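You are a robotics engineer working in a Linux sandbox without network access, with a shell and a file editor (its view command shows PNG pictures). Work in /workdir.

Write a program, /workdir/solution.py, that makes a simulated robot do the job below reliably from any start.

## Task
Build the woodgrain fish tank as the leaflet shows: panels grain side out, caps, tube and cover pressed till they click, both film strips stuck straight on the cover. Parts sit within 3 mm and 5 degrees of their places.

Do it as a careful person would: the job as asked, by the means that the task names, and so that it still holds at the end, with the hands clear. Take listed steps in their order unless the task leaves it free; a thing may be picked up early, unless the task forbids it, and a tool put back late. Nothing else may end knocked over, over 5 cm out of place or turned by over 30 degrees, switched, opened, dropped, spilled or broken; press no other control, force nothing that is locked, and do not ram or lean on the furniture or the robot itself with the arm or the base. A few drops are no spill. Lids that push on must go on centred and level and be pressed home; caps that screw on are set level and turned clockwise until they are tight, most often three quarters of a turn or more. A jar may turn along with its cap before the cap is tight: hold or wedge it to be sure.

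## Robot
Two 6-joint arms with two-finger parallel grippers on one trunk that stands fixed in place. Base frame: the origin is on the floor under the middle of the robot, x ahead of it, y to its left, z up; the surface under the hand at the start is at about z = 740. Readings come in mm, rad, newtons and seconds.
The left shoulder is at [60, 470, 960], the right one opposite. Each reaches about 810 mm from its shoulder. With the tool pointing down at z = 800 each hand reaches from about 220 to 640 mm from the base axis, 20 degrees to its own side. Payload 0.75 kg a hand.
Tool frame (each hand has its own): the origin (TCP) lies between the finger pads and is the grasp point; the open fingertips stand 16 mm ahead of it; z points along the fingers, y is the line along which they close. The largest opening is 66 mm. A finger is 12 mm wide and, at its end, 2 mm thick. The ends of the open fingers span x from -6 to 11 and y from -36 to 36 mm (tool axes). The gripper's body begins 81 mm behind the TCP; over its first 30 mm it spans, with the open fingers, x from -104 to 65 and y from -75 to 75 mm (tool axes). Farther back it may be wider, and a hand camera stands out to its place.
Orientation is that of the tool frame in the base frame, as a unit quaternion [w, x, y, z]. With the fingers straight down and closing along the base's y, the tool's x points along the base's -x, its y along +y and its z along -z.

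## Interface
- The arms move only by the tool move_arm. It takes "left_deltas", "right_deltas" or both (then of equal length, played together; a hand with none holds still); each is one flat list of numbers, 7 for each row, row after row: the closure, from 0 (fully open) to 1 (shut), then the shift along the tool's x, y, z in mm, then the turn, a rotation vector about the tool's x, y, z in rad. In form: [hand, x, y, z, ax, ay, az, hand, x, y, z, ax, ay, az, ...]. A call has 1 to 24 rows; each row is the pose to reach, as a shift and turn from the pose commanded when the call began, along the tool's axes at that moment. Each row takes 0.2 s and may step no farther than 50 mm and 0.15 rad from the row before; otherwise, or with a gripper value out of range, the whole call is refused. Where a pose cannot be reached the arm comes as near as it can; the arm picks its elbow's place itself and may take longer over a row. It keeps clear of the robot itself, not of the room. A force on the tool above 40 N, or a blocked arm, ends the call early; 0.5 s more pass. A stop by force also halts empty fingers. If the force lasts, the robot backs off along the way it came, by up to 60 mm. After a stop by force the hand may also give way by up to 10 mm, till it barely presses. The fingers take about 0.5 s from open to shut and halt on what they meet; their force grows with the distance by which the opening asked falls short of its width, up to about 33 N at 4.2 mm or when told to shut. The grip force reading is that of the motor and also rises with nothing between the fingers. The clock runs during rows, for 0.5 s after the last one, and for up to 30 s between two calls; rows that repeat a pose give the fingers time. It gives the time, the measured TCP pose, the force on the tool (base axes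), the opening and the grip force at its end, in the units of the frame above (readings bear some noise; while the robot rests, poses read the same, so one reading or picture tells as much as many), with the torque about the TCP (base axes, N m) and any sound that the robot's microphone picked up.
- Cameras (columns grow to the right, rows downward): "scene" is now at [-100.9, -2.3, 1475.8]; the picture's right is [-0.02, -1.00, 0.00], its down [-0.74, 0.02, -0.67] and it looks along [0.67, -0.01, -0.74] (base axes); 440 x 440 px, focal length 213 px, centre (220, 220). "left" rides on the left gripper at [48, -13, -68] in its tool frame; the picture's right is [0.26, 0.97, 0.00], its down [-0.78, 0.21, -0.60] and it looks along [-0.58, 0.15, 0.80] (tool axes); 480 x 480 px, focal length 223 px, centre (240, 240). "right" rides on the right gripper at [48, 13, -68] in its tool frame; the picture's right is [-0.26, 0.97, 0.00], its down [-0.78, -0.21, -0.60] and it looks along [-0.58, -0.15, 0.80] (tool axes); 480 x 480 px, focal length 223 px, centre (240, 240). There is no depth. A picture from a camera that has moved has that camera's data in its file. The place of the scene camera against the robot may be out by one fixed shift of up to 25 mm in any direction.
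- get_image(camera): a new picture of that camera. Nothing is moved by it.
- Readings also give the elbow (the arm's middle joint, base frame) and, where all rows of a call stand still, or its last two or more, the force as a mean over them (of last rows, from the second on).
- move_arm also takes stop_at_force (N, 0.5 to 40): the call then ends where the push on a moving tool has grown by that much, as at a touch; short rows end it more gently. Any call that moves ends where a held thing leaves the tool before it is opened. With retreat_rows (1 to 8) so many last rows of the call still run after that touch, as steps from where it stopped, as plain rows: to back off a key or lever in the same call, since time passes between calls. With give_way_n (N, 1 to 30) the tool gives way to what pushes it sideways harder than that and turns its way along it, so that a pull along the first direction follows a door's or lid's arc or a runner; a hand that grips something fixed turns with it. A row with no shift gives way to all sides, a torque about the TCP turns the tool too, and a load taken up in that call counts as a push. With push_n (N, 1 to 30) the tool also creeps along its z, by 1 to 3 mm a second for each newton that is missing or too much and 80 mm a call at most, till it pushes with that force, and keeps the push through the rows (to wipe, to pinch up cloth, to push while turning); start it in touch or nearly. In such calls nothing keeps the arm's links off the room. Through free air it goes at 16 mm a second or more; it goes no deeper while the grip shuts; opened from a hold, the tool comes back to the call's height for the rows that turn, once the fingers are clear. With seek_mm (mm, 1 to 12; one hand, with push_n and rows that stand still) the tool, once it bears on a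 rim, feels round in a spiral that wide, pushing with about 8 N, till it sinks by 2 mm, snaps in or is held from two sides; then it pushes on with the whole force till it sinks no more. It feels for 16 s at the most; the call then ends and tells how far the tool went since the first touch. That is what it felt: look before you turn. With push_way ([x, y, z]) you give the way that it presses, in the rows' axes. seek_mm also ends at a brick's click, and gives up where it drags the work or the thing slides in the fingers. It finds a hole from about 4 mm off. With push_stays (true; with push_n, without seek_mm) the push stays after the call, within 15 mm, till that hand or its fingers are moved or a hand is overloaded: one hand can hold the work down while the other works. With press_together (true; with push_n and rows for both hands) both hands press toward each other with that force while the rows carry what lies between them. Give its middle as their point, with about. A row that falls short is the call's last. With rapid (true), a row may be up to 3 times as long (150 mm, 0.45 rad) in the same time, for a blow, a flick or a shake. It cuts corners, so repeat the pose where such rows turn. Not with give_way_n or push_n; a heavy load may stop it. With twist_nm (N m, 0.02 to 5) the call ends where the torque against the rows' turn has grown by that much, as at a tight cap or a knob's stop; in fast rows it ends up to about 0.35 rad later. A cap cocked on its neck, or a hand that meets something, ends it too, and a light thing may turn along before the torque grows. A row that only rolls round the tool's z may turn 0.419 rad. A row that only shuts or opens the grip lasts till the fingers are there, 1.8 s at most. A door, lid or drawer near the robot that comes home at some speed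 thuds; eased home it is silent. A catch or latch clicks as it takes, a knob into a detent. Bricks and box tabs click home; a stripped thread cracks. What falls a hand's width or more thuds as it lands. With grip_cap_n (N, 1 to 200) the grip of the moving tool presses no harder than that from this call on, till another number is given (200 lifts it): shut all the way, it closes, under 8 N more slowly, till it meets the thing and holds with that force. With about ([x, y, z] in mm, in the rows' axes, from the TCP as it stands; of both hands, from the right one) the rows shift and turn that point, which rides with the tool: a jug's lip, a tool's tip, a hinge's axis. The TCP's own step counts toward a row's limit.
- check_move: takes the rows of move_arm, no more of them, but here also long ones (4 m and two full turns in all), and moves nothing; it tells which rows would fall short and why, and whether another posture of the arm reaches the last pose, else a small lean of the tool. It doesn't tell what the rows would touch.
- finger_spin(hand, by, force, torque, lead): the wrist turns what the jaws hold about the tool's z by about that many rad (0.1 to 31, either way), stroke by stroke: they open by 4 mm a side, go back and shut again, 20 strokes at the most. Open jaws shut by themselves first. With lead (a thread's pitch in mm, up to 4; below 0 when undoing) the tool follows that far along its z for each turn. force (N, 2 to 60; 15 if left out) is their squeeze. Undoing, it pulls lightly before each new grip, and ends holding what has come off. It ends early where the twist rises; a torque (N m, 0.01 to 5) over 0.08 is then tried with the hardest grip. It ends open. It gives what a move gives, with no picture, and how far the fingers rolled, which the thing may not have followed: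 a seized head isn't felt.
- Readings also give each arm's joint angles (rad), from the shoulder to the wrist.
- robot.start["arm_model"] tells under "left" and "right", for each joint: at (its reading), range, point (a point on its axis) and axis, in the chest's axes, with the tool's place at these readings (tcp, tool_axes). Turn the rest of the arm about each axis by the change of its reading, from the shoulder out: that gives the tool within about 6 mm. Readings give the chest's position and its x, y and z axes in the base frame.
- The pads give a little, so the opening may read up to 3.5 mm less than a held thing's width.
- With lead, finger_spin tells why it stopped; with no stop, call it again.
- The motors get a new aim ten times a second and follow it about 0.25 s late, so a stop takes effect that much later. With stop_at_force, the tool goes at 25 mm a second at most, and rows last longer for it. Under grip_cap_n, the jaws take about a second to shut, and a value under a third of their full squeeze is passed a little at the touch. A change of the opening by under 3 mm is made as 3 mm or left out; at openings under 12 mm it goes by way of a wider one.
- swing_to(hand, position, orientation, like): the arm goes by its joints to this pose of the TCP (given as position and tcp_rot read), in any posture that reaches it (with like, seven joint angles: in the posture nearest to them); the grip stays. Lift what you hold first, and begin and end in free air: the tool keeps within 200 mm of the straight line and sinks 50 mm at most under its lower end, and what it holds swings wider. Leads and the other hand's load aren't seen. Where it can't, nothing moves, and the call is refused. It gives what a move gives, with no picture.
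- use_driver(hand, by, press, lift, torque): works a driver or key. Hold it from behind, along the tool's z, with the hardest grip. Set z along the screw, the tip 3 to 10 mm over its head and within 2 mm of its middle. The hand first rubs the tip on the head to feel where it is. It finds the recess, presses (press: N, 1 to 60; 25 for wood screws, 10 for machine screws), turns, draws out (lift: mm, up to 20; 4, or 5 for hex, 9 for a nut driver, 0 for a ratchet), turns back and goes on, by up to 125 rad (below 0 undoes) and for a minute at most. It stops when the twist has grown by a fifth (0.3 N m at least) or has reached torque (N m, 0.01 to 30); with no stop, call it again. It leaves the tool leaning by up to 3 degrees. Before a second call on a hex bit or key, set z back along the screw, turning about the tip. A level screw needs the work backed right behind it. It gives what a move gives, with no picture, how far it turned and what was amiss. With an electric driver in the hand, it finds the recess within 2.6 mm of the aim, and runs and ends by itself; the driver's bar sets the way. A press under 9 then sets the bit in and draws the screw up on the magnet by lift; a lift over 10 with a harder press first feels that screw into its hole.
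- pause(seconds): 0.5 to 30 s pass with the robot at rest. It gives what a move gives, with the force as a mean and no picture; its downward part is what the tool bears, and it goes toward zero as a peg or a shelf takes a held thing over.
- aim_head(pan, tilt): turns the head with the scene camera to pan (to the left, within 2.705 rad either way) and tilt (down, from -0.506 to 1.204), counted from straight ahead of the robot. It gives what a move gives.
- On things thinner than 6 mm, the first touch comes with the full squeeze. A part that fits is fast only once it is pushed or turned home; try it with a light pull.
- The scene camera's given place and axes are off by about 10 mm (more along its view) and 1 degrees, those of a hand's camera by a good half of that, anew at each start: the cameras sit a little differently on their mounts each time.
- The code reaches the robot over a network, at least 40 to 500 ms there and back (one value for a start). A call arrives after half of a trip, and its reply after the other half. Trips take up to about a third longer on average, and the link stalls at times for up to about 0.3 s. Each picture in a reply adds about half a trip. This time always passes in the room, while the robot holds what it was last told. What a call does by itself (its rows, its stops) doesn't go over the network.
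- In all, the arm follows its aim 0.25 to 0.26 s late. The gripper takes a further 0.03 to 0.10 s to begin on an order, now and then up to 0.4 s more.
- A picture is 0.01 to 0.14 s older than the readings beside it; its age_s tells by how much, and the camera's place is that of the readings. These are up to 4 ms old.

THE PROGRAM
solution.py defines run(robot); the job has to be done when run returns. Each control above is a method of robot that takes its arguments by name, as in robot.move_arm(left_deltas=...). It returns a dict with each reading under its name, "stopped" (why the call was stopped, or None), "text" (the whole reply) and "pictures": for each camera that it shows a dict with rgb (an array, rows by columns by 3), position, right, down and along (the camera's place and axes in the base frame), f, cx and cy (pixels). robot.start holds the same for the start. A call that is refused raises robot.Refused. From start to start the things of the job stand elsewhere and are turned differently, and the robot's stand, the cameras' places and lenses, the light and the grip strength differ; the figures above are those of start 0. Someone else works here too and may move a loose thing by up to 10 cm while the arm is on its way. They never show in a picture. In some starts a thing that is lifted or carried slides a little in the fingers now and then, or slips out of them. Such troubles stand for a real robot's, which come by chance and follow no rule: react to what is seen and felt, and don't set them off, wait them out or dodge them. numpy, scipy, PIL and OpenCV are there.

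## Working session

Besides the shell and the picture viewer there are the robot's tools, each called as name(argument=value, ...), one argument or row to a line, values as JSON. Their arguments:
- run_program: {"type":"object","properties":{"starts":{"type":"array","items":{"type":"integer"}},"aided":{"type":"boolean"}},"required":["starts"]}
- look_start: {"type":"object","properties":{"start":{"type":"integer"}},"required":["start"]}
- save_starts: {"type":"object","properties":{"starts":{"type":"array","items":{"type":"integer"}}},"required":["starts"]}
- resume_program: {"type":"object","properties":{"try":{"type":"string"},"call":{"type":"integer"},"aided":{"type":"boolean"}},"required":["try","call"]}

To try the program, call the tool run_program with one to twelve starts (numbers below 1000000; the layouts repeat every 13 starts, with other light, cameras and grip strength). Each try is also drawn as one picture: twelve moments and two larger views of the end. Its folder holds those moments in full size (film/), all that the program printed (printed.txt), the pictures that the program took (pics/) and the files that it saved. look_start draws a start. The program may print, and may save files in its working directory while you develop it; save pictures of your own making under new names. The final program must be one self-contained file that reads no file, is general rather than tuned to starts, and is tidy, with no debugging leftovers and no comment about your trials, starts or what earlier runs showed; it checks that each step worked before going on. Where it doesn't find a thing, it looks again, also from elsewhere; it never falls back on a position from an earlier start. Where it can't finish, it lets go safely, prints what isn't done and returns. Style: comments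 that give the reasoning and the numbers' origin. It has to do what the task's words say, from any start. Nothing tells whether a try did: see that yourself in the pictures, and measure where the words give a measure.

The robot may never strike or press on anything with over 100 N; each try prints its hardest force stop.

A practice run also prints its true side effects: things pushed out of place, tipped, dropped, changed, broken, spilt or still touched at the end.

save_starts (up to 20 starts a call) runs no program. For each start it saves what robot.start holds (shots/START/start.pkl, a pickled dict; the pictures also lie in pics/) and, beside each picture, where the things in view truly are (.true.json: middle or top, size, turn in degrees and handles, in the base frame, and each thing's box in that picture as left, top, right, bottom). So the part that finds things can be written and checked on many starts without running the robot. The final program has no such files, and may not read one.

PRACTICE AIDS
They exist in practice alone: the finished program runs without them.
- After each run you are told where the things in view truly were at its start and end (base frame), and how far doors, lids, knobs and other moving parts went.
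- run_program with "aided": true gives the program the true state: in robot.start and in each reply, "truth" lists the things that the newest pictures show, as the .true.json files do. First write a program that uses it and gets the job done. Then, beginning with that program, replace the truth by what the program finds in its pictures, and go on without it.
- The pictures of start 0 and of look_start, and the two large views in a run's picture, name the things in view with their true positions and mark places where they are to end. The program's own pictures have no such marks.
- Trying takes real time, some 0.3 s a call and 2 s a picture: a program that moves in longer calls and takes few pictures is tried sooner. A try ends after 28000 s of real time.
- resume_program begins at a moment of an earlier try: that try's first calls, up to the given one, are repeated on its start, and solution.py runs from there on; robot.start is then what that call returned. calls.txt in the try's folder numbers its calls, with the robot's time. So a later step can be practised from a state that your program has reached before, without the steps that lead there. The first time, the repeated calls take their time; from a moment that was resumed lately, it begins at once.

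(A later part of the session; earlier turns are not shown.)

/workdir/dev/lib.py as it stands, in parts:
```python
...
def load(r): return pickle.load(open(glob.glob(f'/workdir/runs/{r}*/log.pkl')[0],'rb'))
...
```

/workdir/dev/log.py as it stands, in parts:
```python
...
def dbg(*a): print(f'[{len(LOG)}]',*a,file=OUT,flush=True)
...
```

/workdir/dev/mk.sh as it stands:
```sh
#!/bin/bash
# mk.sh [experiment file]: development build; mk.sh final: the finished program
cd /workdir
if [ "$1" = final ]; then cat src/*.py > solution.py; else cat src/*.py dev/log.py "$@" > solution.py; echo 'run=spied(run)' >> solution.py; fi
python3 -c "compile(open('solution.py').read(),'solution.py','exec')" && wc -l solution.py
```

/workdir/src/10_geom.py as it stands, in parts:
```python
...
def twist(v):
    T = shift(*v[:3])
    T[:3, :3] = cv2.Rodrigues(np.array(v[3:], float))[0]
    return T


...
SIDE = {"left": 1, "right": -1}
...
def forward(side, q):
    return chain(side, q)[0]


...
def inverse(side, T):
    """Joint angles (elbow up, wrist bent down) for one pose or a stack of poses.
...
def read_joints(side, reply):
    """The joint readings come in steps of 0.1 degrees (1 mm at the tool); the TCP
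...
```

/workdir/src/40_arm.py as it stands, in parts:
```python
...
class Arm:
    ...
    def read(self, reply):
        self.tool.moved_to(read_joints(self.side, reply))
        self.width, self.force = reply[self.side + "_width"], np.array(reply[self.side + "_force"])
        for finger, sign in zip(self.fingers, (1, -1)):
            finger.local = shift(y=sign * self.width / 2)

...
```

run_program(
  starts=[0,1,3,4,5,6,7,8,9,11,12,15],
  aided=true,
)

```text
start 0: the program ran to its end; ended at 195 s after 107 calls; force stops 0; side effects: none; picture: runs/010_start0/film.png
truly, at the start (base frame, mm): fish tank plinth middle [509.0, 30.0, 777.0], turned -90.0 degrees; long woodgrain panel middle [394.0, 280.0, 777.0], turned -90.0 degrees; long woodgrain panel middle [432.0, 280.0, 777.0], turned -90.0 degrees; short woodgrain panel middle [318.0, 280.0, 777.0], turned -90.0 degrees; short woodgrain panel middle [356.0, 280.0, 777.0], turned -90.0 degrees; small clear tank middle [537.0, 270.0, 809.0], turned -90.0 degrees; small tank hood middle [530.0, -344.0, 764.0], turned 92.0 degrees; small woodgrain film strip middle [310.0, 0.0, 772.0], turned -90.0 degrees; small woodgrain film strip middle [365.0, 0.0, 772.0], turned -90.0 degrees; corner cap middle [318.0, 111.0, 758.0], turned -24.0 degrees; corner cap middle [344.0, -188.0, 758.0], turned -176.0 degrees; corner cap middle [697.0, -268.0, 749.0], turned 96.0 degrees; corner cap middle [374.0, -146.0, 758.0], turned 137.0 degrees; lamp tube middle [335.0, -300.0, 768.0], turned -90.0 degrees; light cover middle [401.0, -342.0, 764.0], turned 88.0 degrees; waxed film block middle [338.0, 0.0, 761.0], turned -90.0 degrees
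truly, at the end (base frame, mm): fish tank plinth middle [509.0, 30.0, 777.0], turned -90.0 degrees; long woodgrain panel middle [394.0, 280.0, 777.0], turned -90.0 degrees; long woodgrain panel middle [432.0, 280.0, 777.0], turned -90.0 degrees; short woodgrain panel middle [318.0, 280.0, 777.0], turned -90.0 degrees; short woodgrain panel middle [356.0, 280.0, 777.0], turned -90.0 degrees; small clear tank middle [537.0, 270.0, 809.0], turned -90.0 degrees; small tank hood middle [530.0, -344.0, 764.0], turned 92.0 degrees; small woodgrain film strip middle [310.0, 0.0, 772.0], turned -90.0 degrees; small woodgrain film strip middle [365.0, 0.0, 772.0], turned -90.0 degrees; corner cap middle [344.0, -188.0, 758.0], turned -176.0 degrees; corner cap middle [697.0, -268.0, 749.0], turned 96.0 degrees; corner cap middle [374.0, -146.0, 758.0], turned 137.0 degrees; lamp tube middle [335.0, -300.0, 768.0], turned -90.0 degrees; light cover middle [401.0, -342.0, 764.0], turned 88.0 degrees; green project board middle [445.0, 0.0, 744.0], turned -90.0 degrees; waxed film block middle [338.0, 0.0, 761.0], turned -90.0 degrees
calls 107 pics 18 real 121 in calls 121

start 1: the program ran to its end; ended at 169 s after 107 calls; force stops 0; side effects: none; picture: runs/010_start1/film.png
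truly, at the start (base frame, mm): fish tank plinth middle [548.0, 47.0, 777.0], turned -89.0 degrees; long woodgrain panel middle [439.0, 326.0, 777.0], turned -89.0 degrees; long woodgrain panel middle [477.0, 326.0, 777.0], turned -89.0 degrees; short woodgrain panel middle [363.0, 325.0, 777.0], turned -89.0 degrees; short woodgrain panel middle [401.0, 326.0, 777.0], turned -89.0 degrees; small clear tank middle [582.0, 318.0, 809.0], turned -89.0 degrees; small tank hood middle [630.0, -256.0, 764.0], turned -10.0 degrees; small woodgrain film strip middle [358.0, 45.0, 772.0], turned -89.0 degrees; small woodgrain film strip middle [413.0, 46.0, 772.0], turned -89.0 degrees; corner cap middle [366.0, -59.0, 758.0], turned -95.0 degrees; corner cap middle [420.0, -128.0, 758.0], turned 9.0 degrees; corner cap middle [455.0, -133.0, 758.0], turned -104.0 degrees; corner cap middle [580.0, -110.0, 758.0], turned 71.0 degrees; lamp tube middle [386.0, -254.0, 768.0], turned -89.0 degrees; light cover middle [468.0, -334.0, 764.0], turned -88.0 degrees; waxed film block middle [385.0, 46.0, 761.0], turned -89.0 degrees
truly, at the end (base frame, mm): fish tank plinth middle [548.0, 47.0, 777.0], turned -89.0 degrees; long woodgrain panel middle [439.0, 326.0, 777.0], turned -89.0 degrees; long woodgrain panel middle [477.0, 326.0, 777.0], turned -89.0 degrees; short woodgrain panel middle [363.0, 325.0, 777.0], turned -89.0 degrees; short woodgrain panel middle [401.0, 326.0, 777.0], turned -89.0 degrees; small clear tank middle [582.0, 318.0, 809.0], turned -89.0 degrees; small tank hood middle [630.0, -256.0, 764.0], turned -10.0 degrees; small woodgrain film strip middle [358.0, 45.0, 772.0], turned -89.0 degrees; small woodgrain film strip middle [413.0, 46.0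, 772.0], turned -89.0 degrees; corner cap middle [420.0, -128.0, 758.0], turned 9.0 degrees; corner cap middle [455.0, -133.0, 758.0], turned -104.0 degrees; corner cap middle [580.0, -110.0, 758.0], turned 71.0 degrees; lamp tube middle [386.0, -254.0, 768.0], turned -89.0 degrees; light cover middle [468.0, -334.0, 764.0], turned -88.0 degrees; waxed film block middle [385.0, 46.0, 761.0], turned -89.0 degrees; green project board middle [493.0, 47.0, 744.0], turned -89.0 degrees
calls 107 pics 18 real 106 in calls 106

start 3: the program ran to its end; ended at 169 s after 107 calls; force stops 0; side effects: none; picture: runs/010_start3/film.png
truly, at the start (base frame, mm): fish tank plinth middle [546.0, 25.0, 777.0], turned -81.0 degrees; long woodgrain panel middle [444.0, 280.0, 777.0], turned -90.0 degrees; long woodgrain panel middle [482.0, 280.0, 777.0], turned -90.0 degrees; short woodgrain panel middle [368.0, 280.0, 777.0], turned -90.0 degrees; short woodgrain panel middle [406.0, 280.0, 777.0], turned -90.0 degrees; small clear tank middle [587.0, 270.0, 809.0], turned -90.0 degrees; small tank hood middle [676.0, -338.0, 763.0], turned -94.0 degrees; small woodgrain film strip middle [360.0, 0.0, 772.0], turned -90.0 degrees; small woodgrain film strip middle [415.0, 0.0, 772.0], turned -90.0 degrees; corner cap middle [384.0, 86.0, 758.0], turned -150.0 degrees; corner cap middle [561.0, -138.0, 758.0], turned 163.0 degrees; corner cap middle [519.0, -217.0, 758.0], turned 96.0 degrees; corner cap middle [592.0, -173.0, 758.0], turned 12.0 degrees; lamp tube middle [385.0, -300.0, 768.0], turned -90.0 degrees; light cover middle [467.0, -300.0, 764.0], turned -90.0 degrees; waxed film block middle [388.0, 0.0, 761.0], turned -90.0 degrees
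truly, at the end (base frame, mm): fish tank plinth middle [546.0, 25.0, 777.0], turned -81.0 degrees; long woodgrain panel middle [444.0, 280.0, 777.0], turned -90.0 degrees; long woodgrain panel middle [482.0, 280.0, 777.0], turned -90.0 degrees; short woodgrain panel middle [368.0, 280.0, 777.0], turned -90.0 degrees; short woodgrain panel middle [406.0, 280.0, 777.0], turned -90.0 degrees; small clear tank middle [587.0, 270.0, 809.0], turned -90.0 degrees; small tank hood middle [676.0, -338.0, 763.0], turned -94.0 degrees; small woodgrain film strip middle [360.0, 0.0, 772.0], turned -90.0 degrees; small woodgrain film strip middle [415.0, 0.0, 772.0], turned -90.0 degrees; corner cap middle [561.0, -138.0, 758.0], turned 163.0 degrees; corner cap middle [519.0, -217.0, 758.0], turned 96.0 degrees; corner cap middle [592.0, -173.0, 758.0], turned 12.0 degrees; lamp tube middle [385.0, -300.0, 768.0], turned -90.0 degrees; light cover middle [467.0, -300.0, 764.0], turned -90.0 degrees; waxed film block middle [388.0, 0.0, 761.0], turned -90.0 degrees; green project board middle [495.0, 0.0, 744.0], turned -90.0 degrees
calls 107 pics 18 real 104 in calls 103

start 4: the program ran to its end; ended at 196 s after 107 calls; force stops 0; side effects: none; picture: runs/010_start4/film.png
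truly, at the start (base frame, mm): fish tank plinth middle [534.0, 95.0, 777.0], turned -90.0 degrees; long woodgrain panel middle [394.0, 380.0, 777.0], turned -90.0 degrees; long woodgrain panel middle [432.0, 380.0, 777.0], turned -90.0 degrees; short woodgrain panel middle [318.0, 380.0, 777.0], turned -90.0 degrees; short woodgrain panel middle [356.0, 380.0, 777.0], turned -90.0 degrees; small clear tank middle [537.0, 370.0, 809.0], turned -90.0 degrees; small tank hood middle [589.0, -282.0, 764.0], turned -117.0 degrees; small woodgrain film strip middle [310.0, 100.0, 772.0], turned -90.0 degrees; small woodgrain film strip middle [365.0, 100.0, 772.0], turned -90.0 degrees; corner cap middle [336.0, 9.0, 758.0], turned -164.0 degrees; corner cap middle [433.0, -65.0, 758.0], turned -135.0 degrees; lamp tube middle [335.0, -200.0, 768.0], turned -90.0 degrees; light cover middle [417.0, -200.0, 764.0], turned -90.0 degrees; wooden tube rest middle [335.0, -200.0, 761.0], turned -90.0 degrees; waxed film block middle [337.0, 100.0, 761.0], turned -90.0 degrees; green project board middle [445.0, 100.0, 744.0], turned -90.0 degrees
truly, at the end (base frame, mm): fish tank plinth middle [534.0, 95.0, 777.0], turned -90.0 degrees; long woodgrain panel middle [394.0, 380.0, 777.0], turned -90.0 degrees; long woodgrain panel middle [432.0, 380.0, 777.0], turned -90.0 degrees; short woodgrain panel middle [318.0, 380.0, 777.0], turned -90.0 degrees; short woodgrain panel middle [356.0, 380.0, 777.0], turned -90.0 degrees; small clear tank middle [537.0, 370.0, 809.0], turned -90.0 degrees; small tank hood middle [589.0, -282.0, 764.0], turned -117.0 degrees; small woodgrain film strip middle [310.0, 100.0, 772.0], turned -90.0 degrees; small woodgrain film strip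 middle [365.0, 100.0, 772.0], turned -90.0 degrees; corner cap middle [550.0, -68.0, 758.0], turned 78.0 degrees; corner cap middle [587.0, -45.0, 758.0], turned -172.0 degrees; corner cap middle [433.0, -65.0, 758.0], turned -135.0 degrees; lamp tube middle [335.0, -200.0, 768.0], turned -90.0 degrees; light cover middle [417.0, -200.0, 764.0], turned -90.0 degrees; green project board middle [445.0, 100.0, 744.0], turned -90.0 degrees; waxed film block middle [337.0, 100.0, 761.0], turned -90.0 degrees
calls 107 pics 18 real 121 in calls 121

start 5: the program ran to its end; ended at 172 s after 107 calls; force stops 0; side effects: none; picture: runs/010_start5/film.png
truly, at the start (base frame, mm): fish tank plinth middle [483.0, 122.0, 777.0], turned -84.0 degrees; long woodgrain panel middle [394.0, 380.0, 777.0], turned -90.0 degrees; long woodgrain panel middle [432.0, 380.0, 777.0], turned -90.0 degrees; short woodgrain panel middle [318.0, 380.0, 777.0], turned -90.0 degrees; short woodgrain panel middle [356.0, 380.0, 777.0], turned -90.0 degrees; small clear tank middle [537.0, 370.0, 809.0], turned -90.0 degrees; small tank hood middle [599.0, -252.0, 764.0], turned 179.0 degrees; small woodgrain film strip middle [310.0, 100.0, 772.0], turned -90.0 degrees; small woodgrain film strip middle [365.0, 100.0, 772.0], turned -90.0 degrees; corner cap middle [323.0, -89.0, 758.0], turned 101.0 degrees; corner cap middle [588.0, -48.0, 758.0], turned 33.0 degrees; corner cap middle [605.0, -101.0, 758.0], turned -17.0 degrees; corner cap middle [633.0, -131.0, 748.0], turned -104.0 degrees; lamp tube middle [335.0, -200.0, 768.0], turned -90.0 degrees; light cover middle [417.0, -200.0, 764.0], turned -90.0 degrees; wooden tube rest middle [335.0,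 -200.0, 761.0], turned -90.0 degrees
truly, at the end (base frame, mm): fish tank plinth middle [483.0, 122.0, 777.0], turned -84.0 degrees; long woodgrain panel middle [394.0, 380.0, 777.0], turned -90.0 degrees; long woodgrain panel middle [432.0, 380.0, 777.0], turned -90.0 degrees; short woodgrain panel middle [318.0, 380.0, 777.0], turned -90.0 degrees; short woodgrain panel middle [356.0, 380.0, 777.0], turned -90.0 degrees; small clear tank middle [537.0, 370.0, 809.0], turned -90.0 degrees; small tank hood middle [599.0, -252.0, 764.0], turned 179.0 degrees; small woodgrain film strip middle [310.0, 100.0, 772.0], turned -90.0 degrees; small woodgrain film strip middle [365.0, 100.0, 772.0], turned -90.0 degrees; corner cap middle [588.0, -48.0, 758.0], turned 33.0 degrees; corner cap middle [605.0, -101.0, 758.0], turned -17.0 degrees; corner cap middle [633.0, -131.0, 748.0], turned -104.0 degrees; lamp tube middle [335.0, -200.0, 768.0], turned -90.0 degrees; light cover middle [417.0, -200.0, 764.0], turned -90.0 degrees; green project board middle [445.0, 100.0, 744.0], turned -90.0 degrees; waxed film block middle [338.0, 100.0, 761.0], turned -90.0 degrees
calls 107 pics 18 real 109 in calls 109

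start 6: the program ran to its end; ended at 167 s after 107 calls; force stops 0; side effects: none; picture: runs/010_start6/film.png
truly, at the start (base frame, mm): fish tank plinth middle [545.0, 19.0, 777.0], turned -85.0 degrees; long woodgrain panel middle [444.0, 280.0, 777.0], turned -90.0 degrees; long woodgrain panel middle [482.0, 280.0, 777.0], turned -90.0 degrees; short woodgrain panel middle [368.0, 280.0, 777.0], turned -90.0 degrees; short woodgrain panel middle [406.0, 280.0, 777.0], turned -90.0 degrees; small clear tank middle [587.0, 270.0, 809.0], turned -90.0 degrees; small tank hood middle [627.0, -358.0, 764.0], turned 102.0 degrees; small woodgrain film strip middle [360.0, 0.0, 772.0], turned -90.0 degrees; small woodgrain film strip middle [415.0, 0.0, 772.0], turned -90.0 degrees; corner cap middle [327.0, -169.0, 758.0], turned -146.0 degrees; corner cap middle [559.0, -188.0, 758.0], turned -172.0 degrees; corner cap middle [492.0, -154.0, 758.0], turned 127.0 degrees; corner cap middle [618.0, -175.0, 758.0], turned -91.0 degrees; lamp tube middle [385.0, -300.0, 768.0], turned -90.0 degrees; light cover middle [467.0, -300.0, 764.0], turned -90.0 degrees; waxed film block middle [388.0, 0.0, 761.0], turned -90.0 degrees
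truly, at the end (base frame, mm): fish tank plinth middle [545.0, 19.0, 777.0], turned -85.0 degrees; long woodgrain panel middle [444.0, 280.0, 777.0], turned -90.0 degrees; long woodgrain panel middle [482.0, 280.0, 777.0], turned -90.0 degrees; short woodgrain panel middle [368.0, 280.0, 777.0], turned -90.0 degrees; short woodgrain panel middle [406.0, 280.0, 777.0], turned -90.0 degrees; small clear tank middle [587.0, 270.0, 809.0], turned -90.0 degrees; small tank hood middle [627.0, -358.0, 764.0], turned 102.0 degrees; small woodgrain film strip middle [360.0, 0.0, 772.0], turned -90.0 degrees; small woodgrain film strip middle [415.0, 0.0, 772.0], turned -90.0 degrees; corner cap middle [327.0, -169.0, 758.0], turned -146.0 degrees; corner cap middle [559.0, -188.0, 758.0], turned -172.0 degrees; corner cap middle [492.0, -154.0, 758.0], turned 127.0 degrees; corner cap middle [618.0, -175.0, 758.0], turned -91.0 degrees; lamp tube middle [385.0, -300.0, 768.0], turned -90.0 degrees; light cover middle [467.0, -300.0, 764.0], turned -90.0 degrees; waxed film block middle [388.0, 0.0, 761.0], turned -90.0 degrees
calls 107 pics 18 real 104 in calls 104

start 7: the program ran to its end; ended at 179 s after 107 calls; force stops 0; side effects: none; picture: runs/010_start7/film.png
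truly, at the start (base frame, mm): fish tank plinth middle [531.0, 50.0, 777.0], turned -94.0 degrees; long woodgrain panel middle [394.0, 330.0, 777.0], turned -90.0 degrees; long woodgrain panel middle [432.0, 330.0, 777.0], turned -90.0 degrees; short woodgrain panel middle [318.0, 330.0, 777.0], turned -90.0 degrees; short woodgrain panel middle [356.0, 330.0, 777.0], turned -90.0 degrees; small clear tank middle [537.0, 320.0, 809.0], turned -90.0 degrees; small tank hood middle [572.0, -307.0, 764.0], turned -83.0 degrees; small woodgrain film strip middle [310.0, 50.0, 772.0], turned -90.0 degrees; small woodgrain film strip middle [365.0, 50.0, 772.0], turned -90.0 degrees; corner cap middle [276.0, -162.0, 758.0], turned -51.0 degrees; corner cap middle [478.0, -156.0, 758.0], turned 42.0 degrees; corner cap middle [544.0, -163.0, 758.0], turned 115.0 degrees; corner cap middle [501.0, -98.0, 758.0], turned -176.0 degrees; lamp tube middle [335.0, -250.0, 768.0], turned -90.0 degrees; light cover middle [417.0, -250.0, 764.0], turned -90.0 degrees; waxed film block middle [338.0, 50.0, 761.0], turned -90.0 degrees
truly, at the end (base frame, mm): fish tank plinth middle [531.0, 50.0, 777.0], turned -94.0 degrees; long woodgrain panel middle [394.0, 330.0, 777.0], turned -90.0 degrees; long woodgrain panel middle [432.0, 330.0, 777.0], turned -90.0 degrees; short woodgrain panel middle [318.0, 330.0, 777.0], turned -90.0 degrees; short woodgrain panel middle [356.0, 330.0, 777.0], turned -90.0 degrees; small clear tank middle [537.0, 320.0, 809.0], turned -90.0 degrees; small tank hood middle [572.0, -307.0, 764.0], turned -83.0 degrees; small woodgrain film strip middle [310.0, 50.0, 772.0], turned -90.0 degrees; small woodgrain film strip middle [365.0, 50.0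, 772.0], turned -90.0 degrees; corner cap middle [478.0, -156.0, 758.0], turned 42.0 degrees; corner cap middle [544.0, -163.0, 758.0], turned 115.0 degrees; corner cap middle [501.0, -98.0, 758.0], turned -176.0 degrees; lamp tube middle [335.0, -250.0, 768.0], turned -90.0 degrees; light cover middle [417.0, -250.0, 764.0], turned -90.0 degrees; green project board middle [445.0, 50.0, 744.0], turned -90.0 degrees; waxed film block middle [338.0, 50.0, 761.0], turned -90.0 degrees
calls 107 pics 18 real 113 in calls 112

start 8: the program ran to its end; ended at 187 s after 107 calls; force stops 0; side effects: none; picture: runs/010_start8/film.png
truly, at the start (base frame, mm): fish tank plinth middle [565.0, 31.0, 777.0], turned 88.0 degrees; long woodgrain panel middle [444.0, 330.0, 777.0], turned -90.0 degrees; long woodgrain panel middle [482.0, 330.0, 777.0], turned -90.0 degrees; short woodgrain panel middle [368.0, 330.0, 777.0], turned -90.0 degrees; short woodgrain panel middle [406.0, 330.0, 777.0], turned -90.0 degrees; small clear tank middle [587.0, 320.0, 809.0], turned -90.0 degrees; small tank hood middle [612.0, -297.0, 764.0], turned -96.0 degrees; small woodgrain film strip middle [360.0, 50.0, 772.0], turned -90.0 degrees; small woodgrain film strip middle [415.0, 50.0, 772.0], turned -90.0 degrees; corner cap middle [373.0, -40.0, 758.0], turned -10.0 degrees; corner cap middle [415.0, -102.0, 758.0], turned -90.0 degrees; corner cap middle [615.0, -139.0, 758.0], turned 172.0 degrees; corner cap middle [576.0, -116.0, 758.0], turned 153.0 degrees; lamp tube middle [385.0, -250.0, 768.0], turned -90.0 degrees; light cover middle [467.0, -250.0, 764.0], turned -90.0 degrees; wooden tube rest middle [385.0, -250.0, 761.0], turned -90.0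 degrees
truly, at the end (base frame, mm): fish tank plinth middle [565.0, 31.0, 777.0], turned 88.0 degrees; long woodgrain panel middle [444.0, 330.0, 777.0], turned -90.0 degrees; long woodgrain panel middle [482.0, 330.0, 777.0], turned -90.0 degrees; short woodgrain panel middle [368.0, 330.0, 777.0], turned -90.0 degrees; short woodgrain panel middle [406.0, 330.0, 777.0], turned -90.0 degrees; small clear tank middle [587.0, 320.0, 809.0], turned -90.0 degrees; small tank hood middle [612.0, -297.0, 764.0], turned -96.0 degrees; small woodgrain film strip middle [360.0, 50.0, 772.0], turned -90.0 degrees; small woodgrain film strip middle [415.0, 50.0, 772.0], turned -90.0 degrees; corner cap middle [415.0, -102.0, 758.0], turned -90.0 degrees; corner cap middle [615.0, -139.0, 758.0], turned 172.0 degrees; corner cap middle [576.0, -116.0, 758.0], turned 153.0 degrees; lamp tube middle [385.0, -250.0, 768.0], turned -90.0 degrees; light cover middle [467.0, -250.0, 764.0], turned -90.0 degrees; green project board middle [495.0, 50.0, 744.0], turned -90.0 degrees; waxed film block middle [388.0, 50.0, 761.0], turned -90.0 degrees
calls 107 pics 18 real 115 in calls 115

start 9: the program ran to its end; ended at 174 s after 107 calls; force stops 0; side effects: none; picture: runs/010_start9/film.png
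truly, at the start (base frame, mm): fish tank plinth middle [483.0, 58.0, 777.0], turned 87.0 degrees; long woodgrain panel middle [395.0, 324.0, 777.0], turned -90.0 degrees; long woodgrain panel middle [433.0, 324.0, 777.0], turned -90.0 degrees; short woodgrain panel middle [319.0, 324.0, 777.0], turned -90.0 degrees; short woodgrain panel middle [357.0, 324.0, 777.0], turned -90.0 degrees; small clear tank middle [538.0, 313.0, 809.0], turned -90.0 degrees; small tank hood middle [538.0, -257.0, 764.0], turned -90.0 degrees; small woodgrain film strip middle [309.0, 44.0, 772.0], turned -90.0 degrees; small woodgrain film strip middle [364.0, 44.0, 772.0], turned -90.0 degrees; corner cap middle [287.0, -153.0, 758.0], turned 79.0 degrees; corner cap middle [385.0, -129.0, 758.0], turned 89.0 degrees; corner cap middle [566.0, -88.0, 758.0], turned 179.0 degrees; corner cap middle [439.0, -131.0, 758.0], turned 167.0 degrees; lamp tube middle [333.0, -256.0, 768.0], turned -90.0 degrees; light cover middle [415.0, -256.0, 764.0], turned -90.0 degrees; waxed film block middle [337.0, 44.0, 761.0], turned -90.0 degrees
truly, at the end (base frame, mm): fish tank plinth middle [483.0, 58.0, 777.0], turned 87.0 degrees; long woodgrain panel middle [395.0, 324.0, 777.0], turned -90.0 degrees; long woodgrain panel middle [433.0, 324.0, 777.0], turned -90.0 degrees; short woodgrain panel middle [319.0, 324.0, 777.0], turned -90.0 degrees; short woodgrain panel middle [357.0, 324.0, 777.0], turned -90.0 degrees; small clear tank middle [538.0, 313.0, 809.0], turned -90.0 degrees; small tank hood middle [538.0, -257.0, 764.0], turned -90.0 degrees; small woodgrain film strip middle [309.0, 44.0, 772.0], turned -90.0 degrees; small woodgrain film strip middle [364.0, 44.0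, 772.0], turned -90.0 degrees; corner cap middle [385.0, -129.0, 758.0], turned 89.0 degrees; corner cap middle [566.0, -88.0, 758.0], turned 179.0 degrees; corner cap middle [439.0, -131.0, 758.0], turned 167.0 degrees; lamp tube middle [333.0, -256.0, 768.0], turned -90.0 degrees; light cover middle [415.0, -256.0, 764.0], turned -90.0 degrees; green project board middle [444.0, 43.0, 744.0], turned -90.0 degrees; waxed film block middle [337.0, 44.0, 761.0], turned -90.0 degrees
calls 107 pics 18 real 111 in calls 111

start 11: the program ran to its end; ended at 212 s after 107 calls; force stops 0; side effects: none; picture: runs/010_start11/film.png
truly, at the start (base frame, mm): fish tank plinth middle [500.0, 50.0, 777.0], turned -90.0 degrees; long woodgrain panel middle [394.0, 330.0, 777.0], turned -90.0 degrees; long woodgrain panel middle [432.0, 330.0, 777.0], turned -90.0 degrees; short woodgrain panel middle [318.0, 330.0, 777.0], turned -90.0 degrees; short woodgrain panel middle [356.0, 330.0, 777.0], turned -90.0 degrees; small clear tank middle [537.0, 320.0, 809.0], turned -90.0 degrees; small tank hood middle [641.0, -266.0, 763.0], turned 5.0 degrees; small woodgrain film strip middle [310.0, 50.0, 772.0], turned -90.0 degrees; small woodgrain film strip middle [365.0, 50.0, 772.0], turned -90.0 degrees; corner cap middle [356.0, -74.0, 758.0], turned -114.0 degrees; corner cap middle [422.0, -114.0, 758.0], turned -76.0 degrees; corner cap middle [596.0, -125.0, 758.0], turned 163.0 degrees; lamp tube middle [335.0, -250.0, 768.0], turned -90.0 degrees; light cover middle [451.0, -264.0, 764.0], turned 101.0 degrees; waxed film block middle [337.0, 50.0, 761.0], turned -90.0 degrees; wooden tube rest middle [335.0, -250.0, 761.0], turned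 -90.0 degrees
truly, at the end (base frame, mm): fish tank plinth middle [500.0, 50.0, 777.0], turned -90.0 degrees; long woodgrain panel middle [394.0, 330.0, 777.0], turned -90.0 degrees; long woodgrain panel middle [432.0, 330.0, 777.0], turned -90.0 degrees; short woodgrain panel middle [318.0, 330.0, 777.0], turned -90.0 degrees; short woodgrain panel middle [356.0, 330.0, 777.0], turned -90.0 degrees; small clear tank middle [537.0, 320.0, 809.0], turned -90.0 degrees; small tank hood middle [641.0, -266.0, 763.0], turned 5.0 degrees; small woodgrain film strip middle [310.0, 50.0, 772.0], turned -90.0 degrees; small woodgrain film strip middle [365.0, 50.0, 772.0], turned -90.0 degrees; corner cap middle [513.0, -93.0, 758.0], turned -157.0 degrees; corner cap middle [422.0, -114.0, 758.0], turned -76.0 degrees; corner cap middle [596.0, -125.0, 758.0], turned 163.0 degrees; lamp tube middle [335.0, -250.0, 768.0], turned -90.0 degrees; light cover middle [451.0, -264.0, 764.0], turned 101.0 degrees; green project board middle [445.0, 50.0, 744.0], turned -90.0 degrees; waxed film block middle [337.0, 50.0, 761.0], turned -90.0 degrees
calls 107 pics 18 real 129 in calls 129

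start 12: the program ran to its end; ended at 168 s after 107 calls; force stops 0; side effects: none; picture: runs/010_start12/film.png
truly, at the start (base frame, mm): fish tank plinth middle [550.0, 0.0, 777.0], turned -90.0 degrees; long woodgrain panel middle [444.0, 280.0, 777.0], turned -90.0 degrees; long woodgrain panel middle [482.0, 280.0, 777.0], turned -90.0 degrees; short woodgrain panel middle [368.0, 280.0, 777.0], turned -90.0 degrees; short woodgrain panel middle [406.0, 280.0, 777.0], turned -90.0 degrees; small clear tank middle [587.0, 270.0, 809.0], turned -90.0 degrees; small tank hood middle [670.0, -363.0, 764.0], turned -58.0 degrees; small woodgrain film strip middle [360.0, 0.0, 772.0], turned -90.0 degrees; small woodgrain film strip middle [415.0, 0.0, 772.0], turned -90.0 degrees; corner cap middle [329.0, -261.0, 758.0], turned 141.0 degrees; corner cap middle [397.0, -194.0, 758.0], turned -180.0 degrees; corner cap middle [393.0, -143.0, 758.0], turned -158.0 degrees; corner cap middle [631.0, -152.0, 758.0], turned -153.0 degrees; lamp tube middle [385.0, -300.0, 768.0], turned -90.0 degrees; light cover middle [467.0, -300.0, 764.0], turned -90.0 degrees; waxed film block middle [388.0, 0.0, 761.0], turned -90.0 degrees
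truly, at the end (base frame, mm): fish tank plinth middle [550.0, 0.0, 777.0], turned -90.0 degrees; long woodgrain panel middle [444.0, 280.0, 777.0], turned -90.0 degrees; long woodgrain panel middle [482.0, 280.0, 777.0], turned -90.0 degrees; short woodgrain panel middle [368.0, 280.0, 777.0], turned -90.0 degrees; short woodgrain panel middle [406.0, 280.0, 777.0], turned -90.0 degrees; small clear tank middle [587.0, 270.0, 809.0], turned -90.0 degrees; small tank hood middle [670.0, -363.0, 764.0], turned -58.0 degrees; small woodgrain film strip middle [360.0, 0.0, 772.0], turned -90.0 degrees; small woodgrain film strip middle [415.0, 0.0, 772.0], turned -90.0 degrees; corner cap middle [329.0, -261.0, 758.0], turned 141.0 degrees; corner cap middle [397.0, -194.0, 758.0], turned -180.0 degrees; corner cap middle [393.0, -143.0, 758.0], turned -158.0 degrees; corner cap middle [631.0, -152.0, 758.0], turned -153.0 degrees; lamp tube middle [385.0, -300.0, 768.0], turned -90.0 degrees; light cover middle [467.0, -300.0, 764.0], turned -90.0 degrees; waxed film block middle [388.0, 0.0, 761.0], turned -90.0 degrees
calls 107 pics 18 real 107 in calls 107

start 15: the program ran to its end; ended at 194 s after 107 calls; force stops 0; side effects: none; picture: runs/010_start15/film.png
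truly, at the start (base frame, mm): fish tank plinth middle [500.0, 50.0, 777.0], turned -90.0 degrees; long woodgrain panel middle [394.0, 330.0, 777.0], turned -90.0 degrees; long woodgrain panel middle [432.0, 330.0, 777.0], turned -90.0 degrees; short woodgrain panel middle [318.0, 330.0, 777.0], turned -90.0 degrees; short woodgrain panel middle [356.0, 330.0, 777.0], turned -90.0 degrees; small clear tank middle [537.0, 320.0, 809.0], turned -90.0 degrees; small tank hood middle [540.0, -250.0, 764.0], turned -90.0 degrees; small woodgrain film strip middle [310.0, 50.0, 772.0], turned -90.0 degrees; small woodgrain film strip middle [365.0, 50.0, 772.0], turned -90.0 degrees; corner cap middle [366.0, 191.0, 758.0], turned 52.0 degrees; corner cap middle [359.0, -83.0, 758.0], turned 98.0 degrees; corner cap middle [415.0, -102.0, 758.0], turned -90.0 degrees; corner cap middle [364.0, -127.0, 758.0], turned 159.0 degrees; lamp tube middle [335.0, -250.0, 768.0], turned -90.0 degrees; light cover middle [417.0, -250.0, 764.0], turned -90.0 degrees; waxed film block middle [337.0, 50.0, 761.0], turned -90.0 degrees
truly, at the end (base frame, mm): fish tank plinth middle [500.0, 50.0, 777.0], turned -90.0 degrees; long woodgrain panel middle [394.0, 330.0, 777.0], turned -90.0 degrees; long woodgrain panel middle [432.0, 330.0, 777.0], turned -90.0 degrees; short woodgrain panel middle [318.0, 330.0, 777.0], turned -90.0 degrees; short woodgrain panel middle [356.0, 330.0, 777.0], turned -90.0 degrees; small clear tank middle [537.0, 320.0, 809.0], turned -90.0 degrees; small tank hood middle [540.0, -250.0, 764.0], turned -90.0 degrees; small woodgrain film strip middle [310.0, 50.0, 772.0], turned -90.0 degrees; small woodgrain film strip middle [365.0, 50.0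, 772.0], turned -90.0 degrees; corner cap middle [415.0, -102.0, 758.0], turned -90.0 degrees; corner cap middle [364.0, -127.0, 758.0], turned 159.0 degrees; lamp tube middle [335.0, -250.0, 768.0], turned -90.0 degrees; light cover middle [417.0, -250.0, 764.0], turned -90.0 degrees; green project board middle [445.0, 50.0, 744.0], turned -90.0 degrees; waxed film block middle [337.0, 50.0, 761.0], turned -90.0 degrees; woodgrain fish tank leaflet middle [771.0, 65.0, 873.0], turned -85.0 degrees
calls 107 pics 18 real 123 in calls 123
```

```bash
cd /workdir
head -c 7000 runs/010_start6/dbg.txt | tr -s ' ' | cut -c1-150; tail -2 runs/010_start{6,0,11}/dbg.txt
```

```text
[1] left [ -2.43 -27.33 3.64 -2.2 3.62 1.96]
[2] right [ -3.7 -27.34 2.24 -0.72 -5.5 -2.68]
[3] >> check_move None | every row is in reach
[3] every row is in reach
[5] [ 2.08 -22.02 4.36 1.76 0.09 1.97]
[7] [ 1.09 -0.11 -14.33 -3.49 1.29 0.65]
[9] [-1.25 -6.27 1.02 0.62 -0.2 3.64]
[11] [ -1.93 -21. 1.29 2.44 -2.02 -3.3 ]
[13] [ 2.61 7.48 -1.34 -1.3 3.49 -0.76]
[15] [-2.26 3.88 -1.26 0.75 -5.15 -5.1 ]
[18] [ -3.63 -19.1 -9.98 -2.35 7.48 -6.9 ]
[20] [ 4.97 -12.21 9.33 2.85 -9.68 4.8 ]
[22] [ 1.75 -4.74 4.61 -2.8 -3.58 5.52]
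[24] [ -2.3 -19.37 -0.29 -1.52 3.67 2.7 ]
[26] [-2.54 7.67 -5.7 3.47 -1.52 -4.43]
[28] [-0.3 8.54 5.73 3.01 -8.89 -1.54]
[32] 0 0 want [-28.37 -21.33 9.33 16.15 11.87 -33.07] err [ -0.19 -20.62 2.87 4.19 -6.3 -5.91] [ 0.67 -0.74 11.76]
[33] 0 1 want [ -0.19 -20.62 2.87 4.19 -6.3 -5.91] err [ -0.14 -19.99 2.46 5.04 1.95 -5.75] [-0.63 -0.26 10.77]
[34] 0 2 want [ -0.14 -19.99 2.46 5.04 1.95 -5.75] err [ 0.17 -19.47 -2.61 3.99 4.47 -3.38] [-0.08 -0.97 12.15]
[35] 0 3 want [ 0.17 -19.47 -2.61 3.99 4.47 -3.38] err [ -0.1 -18.78 9.46 -0.68 -2.36 4.97] [-1. 1.22 7.56]
[36] pic [ 0.14 -0.22 -0.09]
[37] pause [-1. 1.22 7.37] [ 0.14 -0.22 -0.27]
[38] pause [-1.02 1.23 7.26] [ 0.13 -0.21 -0.34]
[39] pause [-1.18 1.39 6.94] [ 0.01 -0.07 -0.58]
[40] 1 0 want [ 0.41 -26.67 21.92 0.19 -5.13 4.2 ] err [ -0.94 -25.83 5.74 3.1 -1.26 -6.65] [-0.17 0.47 13.12]
[41] 1 1 want [ -0.94 -25.83 5.74 3.1 -1.26 -6.65] err [ 2.5 -23.81 -3.2 -0.2 -1.58 6.11] [ 0.43 -2.21 15.31]
[42] 1 2 want [ 2.5 -23.81 -3.2 -0.2 -1.58 6.11] err [-2.68 -3.94 4.88 -0.05 -2.3 0.24] [0.6 1.72 0.62]
[43] 1 3 want [-2.68 -3.94 4.88 -0.05 -2.3 0.24] err [-0.86 0.64 -2.4 -3.28 5.21 2.97] [ 0.24 0.66 -0.07]
[44] 2 0 want [ 22.91 -15.48 25.18 -18.77 -12.09 32.65] err [ 0.58 0.64 -2.97 0.03 3.16 -2.85] [-0.16 -0.5 0.47]
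[45] 2 1 want [ 0.58 0.64 -2.97 0.03 3.16 -2.85] err [-0.76 -0.94 -2.37 -4.02 -5.17 2.47] [ 1.87 -0.19 1.87]
[46] 2 2 want [-0.76 -0.94 -2.37 -4.02 -5.17 2.47] err [-0.77 4.42 -2.89 7.89 -4.33 -8.4 ] [ 0.89 -1.24 -0.74]
[47] 2 3 want [-0.77 4.42 -2.89 7.89 -4.33 -8.4 ] err [-0.7 2.36 1.16 1.24 -7.48 -3.91] [ 1.07 -0.2 -1.03]
[48] 3 0 want [-1.4 2.37 -1.74 0.8 -4.5 -3.65] err [-1.63 -1.04 -1.18 -0.46 -1.41 2.53] [1.18 0.36 1.2 ]
[49] 3 1 want [-1.63 -1.04 -1.18 -0.46 -1.41 2.53] err [-0.71 -0.8 0.81 1.18 -0.89 -0.93] [0.21 0.24 0.27]
[50] 3 2 want [-0.71 -0.8 0.81 1.18 -0.89 -0.93] err [-0.16 -0.12 -0.24 -1.45 3.37 4.69] [-0.28 0.43 -0.23]
[51] 3 3 want [-0.16 -0.12 -0.24 -1.45 3.37 4.69] err [-0.17 -0.16 -2.24 -1.79 6.31 6.41] [-0.32 0.34 0.27]
[52] pic [-0.06 -0.14 0.08]
[53] pause [-0.22 0.14 0.49] [ 0.09 -0.32 0.32]
[54] pause [-0.11 0.06 0.69] [ 0.17 -0.4 0.46]
[55] pause [ 0.29 -0.35 0.97] [ 0.5 -0.81 0.67]
[56] 4 0 want [ 22.22 34.6 -14.77 -13.04 -22.15 29.83] err [ 0.16 -0.19 -3.11 2.93 -8.23 -6.59] [ 1.55 -1.63 2.25]
[57] 4 1 want [ 0.16 -0.19 -3.11 2.93 -8.23 -6.59] err [-0.27 -0.25 1.03 -1.38 0.44 0.57] [-0.05 0.46 -0.34]
[58] 4 2 want [-0.27 -0.25 1.03 -1.38 0.44 0.57] err [-0.36 -0.09 0.9 -0.2 0.34 0.05] [-0.05 0.36 -0.34]
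[59] 4 3 want [-0.36 -0.09 0.9 -0.2 0.34 0.05] err [-1.06 -0.27 -1.92 1.58 -0.96 0.07] [ 0.87 -0.17 1.06]
[60] 5 0 want [-2.46 2.22 -4.6 2.74 -0.43 -1.99] err [-2.33 2.21 -5.12 -3.07 4.79 -2.24] [1.45 0.7 0.11]
[61] 5 1 want [-2.33 2.21 -5.12 -3.07 4.79 -2.24] err [-0.11 -6.13 4.28 -3.58 -4.84 3.42] [0.36 0.6 2.33]
[62] 5 2 want [-0.11 -6.13 4.28 -3.58 -4.84 3.42] err [-0.58 -2.3 2.22 0.81 4.66 -1.93] [-0.86 0.91 0.03]
[63] 5 3 want [-0.58 -2.3 2.22 0.81 4.66 -1.93] err [ 2.1 2.64 0.56 -6.73 0.91 3.22] [-0.74 0.01 -2.07]
[64] 6 0 want [ 6.61 -7.1 -10.59 -17.98 19.99 19.19] err [ 1.39 1.74 -3.49 -3.27 -0.79 7.47] [ 0.38 -0.94 0.34]
[65] 6 1 want [ 1.39 1.74 -3.49 -3.27 -0.79 7.47] err [ 0.6 0.5 2.84 1.98 -0.61 -6.97] [-0.86 0.07 -1.29]
[66] 6 2 want [ 0.6 0.5 2.84 1.98 -0.61 -6.97] err [-1.03 0.67 -0.53 -1.18 2.53 1.8 ] [ 0.25 0.65 -0.48]
[67] 6 3 want [-1.03 0.67 -0.53 -1.18 2.53 1.8 ] err [ 0.03 0.52 0.97 -0. -5.89 3.65] [ 0.66 -0.33 -0.08]
[68] pic [ 0.17 -0.31 0.16]
[69] pause [ 0.47 -0.15 -0.48] [ 0.02 -0.14 -0.15]
[70] pause [ 0.28 0.04 -0.78] [-0.16 0.03 -0.41]
[71] pause [ 0.17 0.25 -1.77] [-0.27 0.18 -1.26]
[72] 7 0 want [-2.42 -5.77 10.89 2.13 -5.48 0.5 ] err [-2.59 0.09 2.49 5.77 0.98 -3.91] [ 0.08 1.06 -0.97]
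[73] 7 1 want [-2.59 0.09 2.49 5.77 0.98 -3.91] err [-2.54 0.78 -3.46 4. 1.91 -8.46] [1.16 0.18 0.82]
[74] 7 2 want [-2.54 0.78 -3.46 4. 1.91 -8.46] err [-2.24 0.96 -2.88 1.85 -0.06 -6.12] [1.37 0.2 0.63]
[75] 7 3 want [-2.24 0.96 -2.88 1.85 -0.06 -6.12] err [-1.42 0.97 -0.58 -3.26 1.29 1.89] [ 0.76 0.89 -0.57]
[76] 8 0 want [ 80.29 4.88 7.93 -73.13 -27.91 123.48] err [ 0.76 3.93 -0.21 -2.89 -2.39 1.8 ] [ 0.16 -0.24 -2.03]
[77] 8 1 want [ 0.76 3.93 -0.21 -2.89 -2.39 1.8 ] err [-0.99 3.92 -0.09 7.23 2.69 -3.82] [-0.55 0.14 -2.43]
[78] 8 2 want [-0.99 3.92 -0.09 7.23 2.69 -3.82] err [ 0.97 1.26 -0.76 -7.81 4.94 6.27] [-0.36 0.65 -1.14]
[79] 8 3 want [ 0.97 1.26 -0.76 -7.81 4.94 6.27] err [-0.47 -1.81 0.98 4.16 1.64 -0.23] [-0.47 0.16 0.58]
[80] 9 0 want [ 0.1 -4.33 4.08 3.78 0.96 0.47] err [-0.21 -2.06 1.85 -6.65 1.15 5.84] [0.2 1.06 0.22]
[81] 9 1 want [-0.21 -2.06 1.85 -6.65 1.15 5.84] err [-0.25 -0.61 -0.78 0.24 -1.11 4.25] [ 0.39 -0.22 0.79]
[82] 9 2 want [-0.25 -0.61 -0.78 0.24 -1.11 4.25] err [ 0.05 -0.19 1.08 -1.72 -0.43 4.11] [-0.02 0.29 -0.3 ]
[83] 9 3 want [ 0.05 -0.19 1.08 -1.72 -0.43 4.11] err [ 0.12 0.11 0.32 -5.12 0.85 6.29] [ 0.19 0.53 -0.39]
[84] pic [ 0.11 -0.1 -0.08]
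[85] pause [ 0.27 0.52 -0.49] [ 0.17 -0.12 -0.18]
[86] pause [ 0.28 0.49 -0.61] [ 0.2 -0.14 -0.28]
[87] pause [ 0.2 0.48 -0.72] [ 0.1 -0.15 -0.42]
[88] 10 0 want [-120.85 154.24 -254.77 68.85 124.98 -136.01] err [-2.75 3.83 -8.76 5.57 2.41 -5.56] [ 1.87 -0.48 1.03]
[89] 10 1 want [-2.75 3.83 -8.76 5.57 2.41 -5.56] err [-1.71 -3.03 3.38 4.44 0.75 -4.16] [-0.23 0.83 0.63]
[90] 10 2 want [-1.71 -3.03 3.38 4.44 0.75 -4.16] err [ 0.34 0.68 1.58 -1.09 -0.31 -0.54] [-0.32 0.21 -1.07]
[91] 10 3 want [ 0.34 0.68 1.58 -1.09 -0.31 -0.54] err [ 0.2 0.35 -0.37 -2.48 1.22 -0.15] [-0.02 0.22 -0.28]
[92] 11 0 want [ -5.13 5.59 -13.16 -0.56 9.86 -4.58] err [ 2.74 -1.32 -0.89 -4.76 0.88 6.64] [-0.78 -0.82 0.93]
[93] 11 1 want [ 2.74 -1.32 -0.89 -4.76 0.88 6.64] err [ 0.35 -0.39 5.94 -3.54 -2.74 0.22] [-0.49 0.92 -1.97]
[94] 11 2 want [ 0.35 -0.39 5.94 -3.54 -2.74 0.22] err [ 0.25 -0.02 4.85 0.72 1.64 0.56] [-1.27 0.71 -2.07]
[95] 11 3 want [ 0.25 -0.02 4.85 0.72 1.64 0tail: option used in invalid context -- 2
```

```bash
cd /workdir && sed -n 33,35p runs/010_start6/calls.txt | cut -c1-400; cat > t.py <<'EOF'
exec(open('/workdir/dev/lib.py').read())
PARK=np.array([-.35,-.3,1.9,0,1.54,0])
def series(run):
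    L=load(run)['log']; aim={s:forward(s,PARK) for s in SIDE}; prev={}; out=[]
    for i,l in enumerate(L):
        if l['name']=='move_arm':
            for s in SIDE:
                if s+'_deltas' in l['kw']:
                    R=np.array(l['kw'][s+'_deltas']).reshape(-1,7); P=np.array([aim[s]@twist(r[1:]) for r in R]); q0=inverse(s,aim[s]); aim[s]=P[-1]
                    out.append((i+1,s,q0,inverse(s,P),prev[s],read_joints(s,l['rep']),l['rep']['clock']))
        if 'left_position' in l['rep']: prev={s:read_joints(s,l['rep']) for s in SIDE}
    return out
for i,s,c0,C,m0,m1,t in series('010_start6')[:44]:
    print(i,t,len(C),' | '.join(' '.join(f'{(x[j]-m0[j])*1e3:.0f}' for x in (c0,C[-2],C[-1],m1)) for j in range(6)))
EOF
python3 t.py
```

```text
33 61.2 s move_arm
34 62.6 s move_arm
35 64.2 s move_arm
5 7.0 10 -3 878 875 873 | -25 50 30 52 | 1 141 137 132 | -0 -2 -0 -2 | 2 -194 -189 -189 | -0 357 353 351
7 9.4 9 2 -325 -322 -325 | -22 538 527 540 | 4 -690 -686 -676 | 2 5 2 5 | 0 137 132 131 | 2 292 288 286
9 11.7 8 3 401 398 397 | -13 283 271 291 | -10 -467 -460 -454 | -3 -118 -115 -112 | 1 -88 -82 -83 | 3 -37 -33 -39
11 15.1 14 2 159 156 156 | -20 -237 -228 -190 | -6 395 388 393 | -3 161 158 159 | 1 -121 -115 -114 | 6 -1252 -1249 -1251
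13 19.1 17 0 219 217 214 | -38 -208 -189 -169 | -5 274 267 273 | -1 -54 -51 -49 | -1 39 33 31 | 2 1802 1799 1798
15 24.4 23 3 -417 -414 -414 | -20 201 185 205 | -6 -416 -409 -401 | -2 -169 -165 -164 | 2 276 270 273 | 1 -2513 -2510 -2506
17 29.2 21 0 -905 -902 -904 | -20 -794 -776 -769 | -7 734 726 732 | -1 165 162 163 | -3 -56 -50 -50 | -4 1362 1358 1354
18 31.8 10 -1 880 877 881 | -19 56 36 55 | -4 137 133 143 | 1 4 1 4 | -3 -198 -193 -200 | -1 356 352 359
20 34.4 9 -4 -336 -334 -335 | -19 544 532 555 | -10 -718 -714 -714 | -2 -8 -5 -5 | 7 151 147 149 | -7 275 271 273
22 36.6 8 1 402 400 397 | -24 262 254 277 | -0 -434 -432 -434 | 1 -107 -105 -102 | -3 -96 -94 -91 | -2 -38 -34 -37
24 40.0 14 2 161 159 159 | -24 -238 -231 -190 | 2 401 400 398 | -3 158 155 159 | -3 -125 -122 -123 | 3 -1253 -1251 -1255
26 44.1 17 -0 219 216 219 | -41 -207 -191 -167 | 1 273 272 276 | -4 -61 -58 -58 | 1 44 41 42 | 4 1810 1807 1807
28 49.3 23 -3 -427 -424 -421 | -24 194 182 200 | -4 -412 -411 -413 | -0 -162 -160 -162 | -0 266 263 272 | -0 -2516 -2514 -2513
30 54.2 21 -3 -906 -904 -905 | -19 -789 -773 -764 | 2 742 741 743 | 2 169 167 165 | -9 -62 -60 -59 | -1 1365 1364 1363
31 58.3 18 2 1109 1106 1107 | -8 828 817 831 | -4 -524 -516 -502 | -1 275 271 277 | -3 -880 -875 -876 | 3 -454 -450 -456
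32 59.9 5 -1 -31 -29 -28 | -14 -47 -35 -1 | -14 5 -3 6 | -5 14 11 12 | 1 18 13 18 | 7 -31 -27 -27
33 61.2 4 -1 -1 -1 -0 | -35 -46 -35 -1 | -10 2 -8 0 | -1 5 2 -1 | -5 -11 -9 -8 | 0 -8 -4 -0
34 62.6 4 -1 -1 -1 -0 | -34 -45 -34 -1 | -9 1 -9 5 | 3 6 3 1 | -0 2 1 -3 | -3 -8 -3 -2
35 64.2 5 -0 1 -0 0 | -33 -45 -33 -1 | -14 -25 -15 -12 | 2 8 5 5 | 3 8 5 7 | -1 -8 -3 -8
40 71.3 4 -1 2 -0 1 | -32 -52 -41 -1 | -3 21 14 16 | -0 1 0 -3 | -1 -8 -6 -4 | 5 12 7 11
41 72.8 5 -1 -4 -1 -3 | -40 -51 -40 -2 | -2 9 1 9 | 3 6 3 3 | -2 -5 -2 0 | -4 -9 -7 -13
42 74.4 5 2 7 4 5 | -38 -73 -50 -20 | -8 -18 -10 -8 | -0 -2 -0 -0 | -3 -6 -3 1 | 6 9 9 6
43 76.0 4 -1 -5 -3 -2 | -30 -56 -32 -5 | -2 8 1 7 | -0 -0 -0 3 | -3 -6 -3 -8 | 3 3 3 -3
44 77.3 4 -1 25 23 22 | -27 -67 -43 -16 | -6 27 20 28 | -3 -22 -19 -19 | 4 -12 -10 -15 | 6 36 35 36
45 78.7 4 0 3 1 1 | -27 -3 -27 2 | -8 -16 -10 -1 | 0 0 0 4 | 6 10 8 8 | -0 -2 -2 -5
46 80.0 4 -1 -3 -1 0 | -28 -52 -29 -5 | -9 -15 -9 1 | -4 -7 -4 -12 | -1 -4 -3 -1 | 3 4 5 11
47 81.4 4 -1 -3 -1 -0 | -23 0 -22 2 | -9 -16 -9 -4 | 8 13 11 7 | -2 -3 -2 3 | -6 -8 -9 -4
48 82.8 4 -1 -4 -1 0 | -24 -0 -23 3 | -5 -14 -8 -1 | 4 7 4 1 | -5 -8 -6 -3 | -5 -5 -6 -6
49 84.1 4 -2 -4 -2 -1 | -27 -49 -27 -0 | -7 -13 -7 -2 | 3 1 3 -2 | -3 -5 -3 -1 | 0 0 1 3
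50 85.5 4 -1 -3 -1 -1 | -27 -49 -27 -1 | -5 1 -5 1 | 5 7 5 3 | -3 -5 -3 -4 | -2 -2 -3 -6
51 86.9 4 -0 -1 -0 0 | -26 -30 -26 0 | -6 -8 -6 2 | 2 -0 2 0 | 2 5 3 -3 | 3 3 4 -2
56 94.1 5 0 24 22 22 | -24 31 9 35 | -13 -27 -20 -12 | -0 -12 -10 -16 | 7 -23 -20 -14 | 7 30 31 36
57 95.5 4 0 1 0 0 | -26 -33 -26 0 | -9 -17 -11 -4 | 6 9 8 4 | -6 -15 -11 -9 | -5 -8 -9 -7
58 96.9 4 -0 -1 -0 0 | -26 -36 -26 -0 | -7 0 -6 0 | 3 1 3 -1 | -3 0 -2 0 | -2 -3 -2 1
59 98.2 4 -0 -2 -0 1 | -26 -29 -26 0 | -6 0 -6 3 | 4 3 4 -2 | -3 -0 -3 1 | -2 -2 -2 -0
60 99.6 4 -1 -4 -2 -0 | -26 -1 -24 0 | -9 -18 -12 1 | 6 8 7 6 | -4 -6 -3 -5 | -2 -3 -4 0
61 101.0 4 -2 -4 -2 -2 | -24 -1 -24 8 | -13 -19 -13 -9 | 1 -1 0 1 | 2 6 2 10 | -5 -3 -5 -6
62 102.3 4 -0 -0 -0 0 | -32 -55 -35 -4 | -4 4 -2 2 | -0 -2 -0 -4 | -8 -13 -10 -9 | 1 1 3 5
63 103.7 4 -1 -3 -1 -3 | -31 -54 -32 -5 | -4 3 -3 2 | 4 5 4 8 | -1 4 1 4 | -3 -2 -4 -5
64 105.0 4 2 9 7 5 | -27 -57 -36 -9 | -5 -22 -16 -7 | -3 -17 -17 -15 | -2 19 17 21 | 2 17 19 12
65 106.4 4 1 4 2 1 | -27 -6 -26 1 | -9 -17 -10 -6 | -2 -5 -4 -5 | -4 -7 -4 -0 | 7 10 11 14
66 107.8 4 1 4 1 2 | -27 -10 -27 -0 | -4 3 -3 3 | 1 3 2 3 | -4 -6 -4 -3 | -4 -5 -7 -9
67 109.1 4 -0 -2 -0 -1 | -27 -6 -27 0 | -6 -12 -6 -2 | -1 -2 -2 -1 | -1 3 0 8 | 2 1 3 -2
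72 116.2 4 1 -4 -2 0 | -26 -54 -34 -6 | -2 11 5 8 | -0 2 2 -4 | -9 -11 -10 -6 | 5 2 3 4
```

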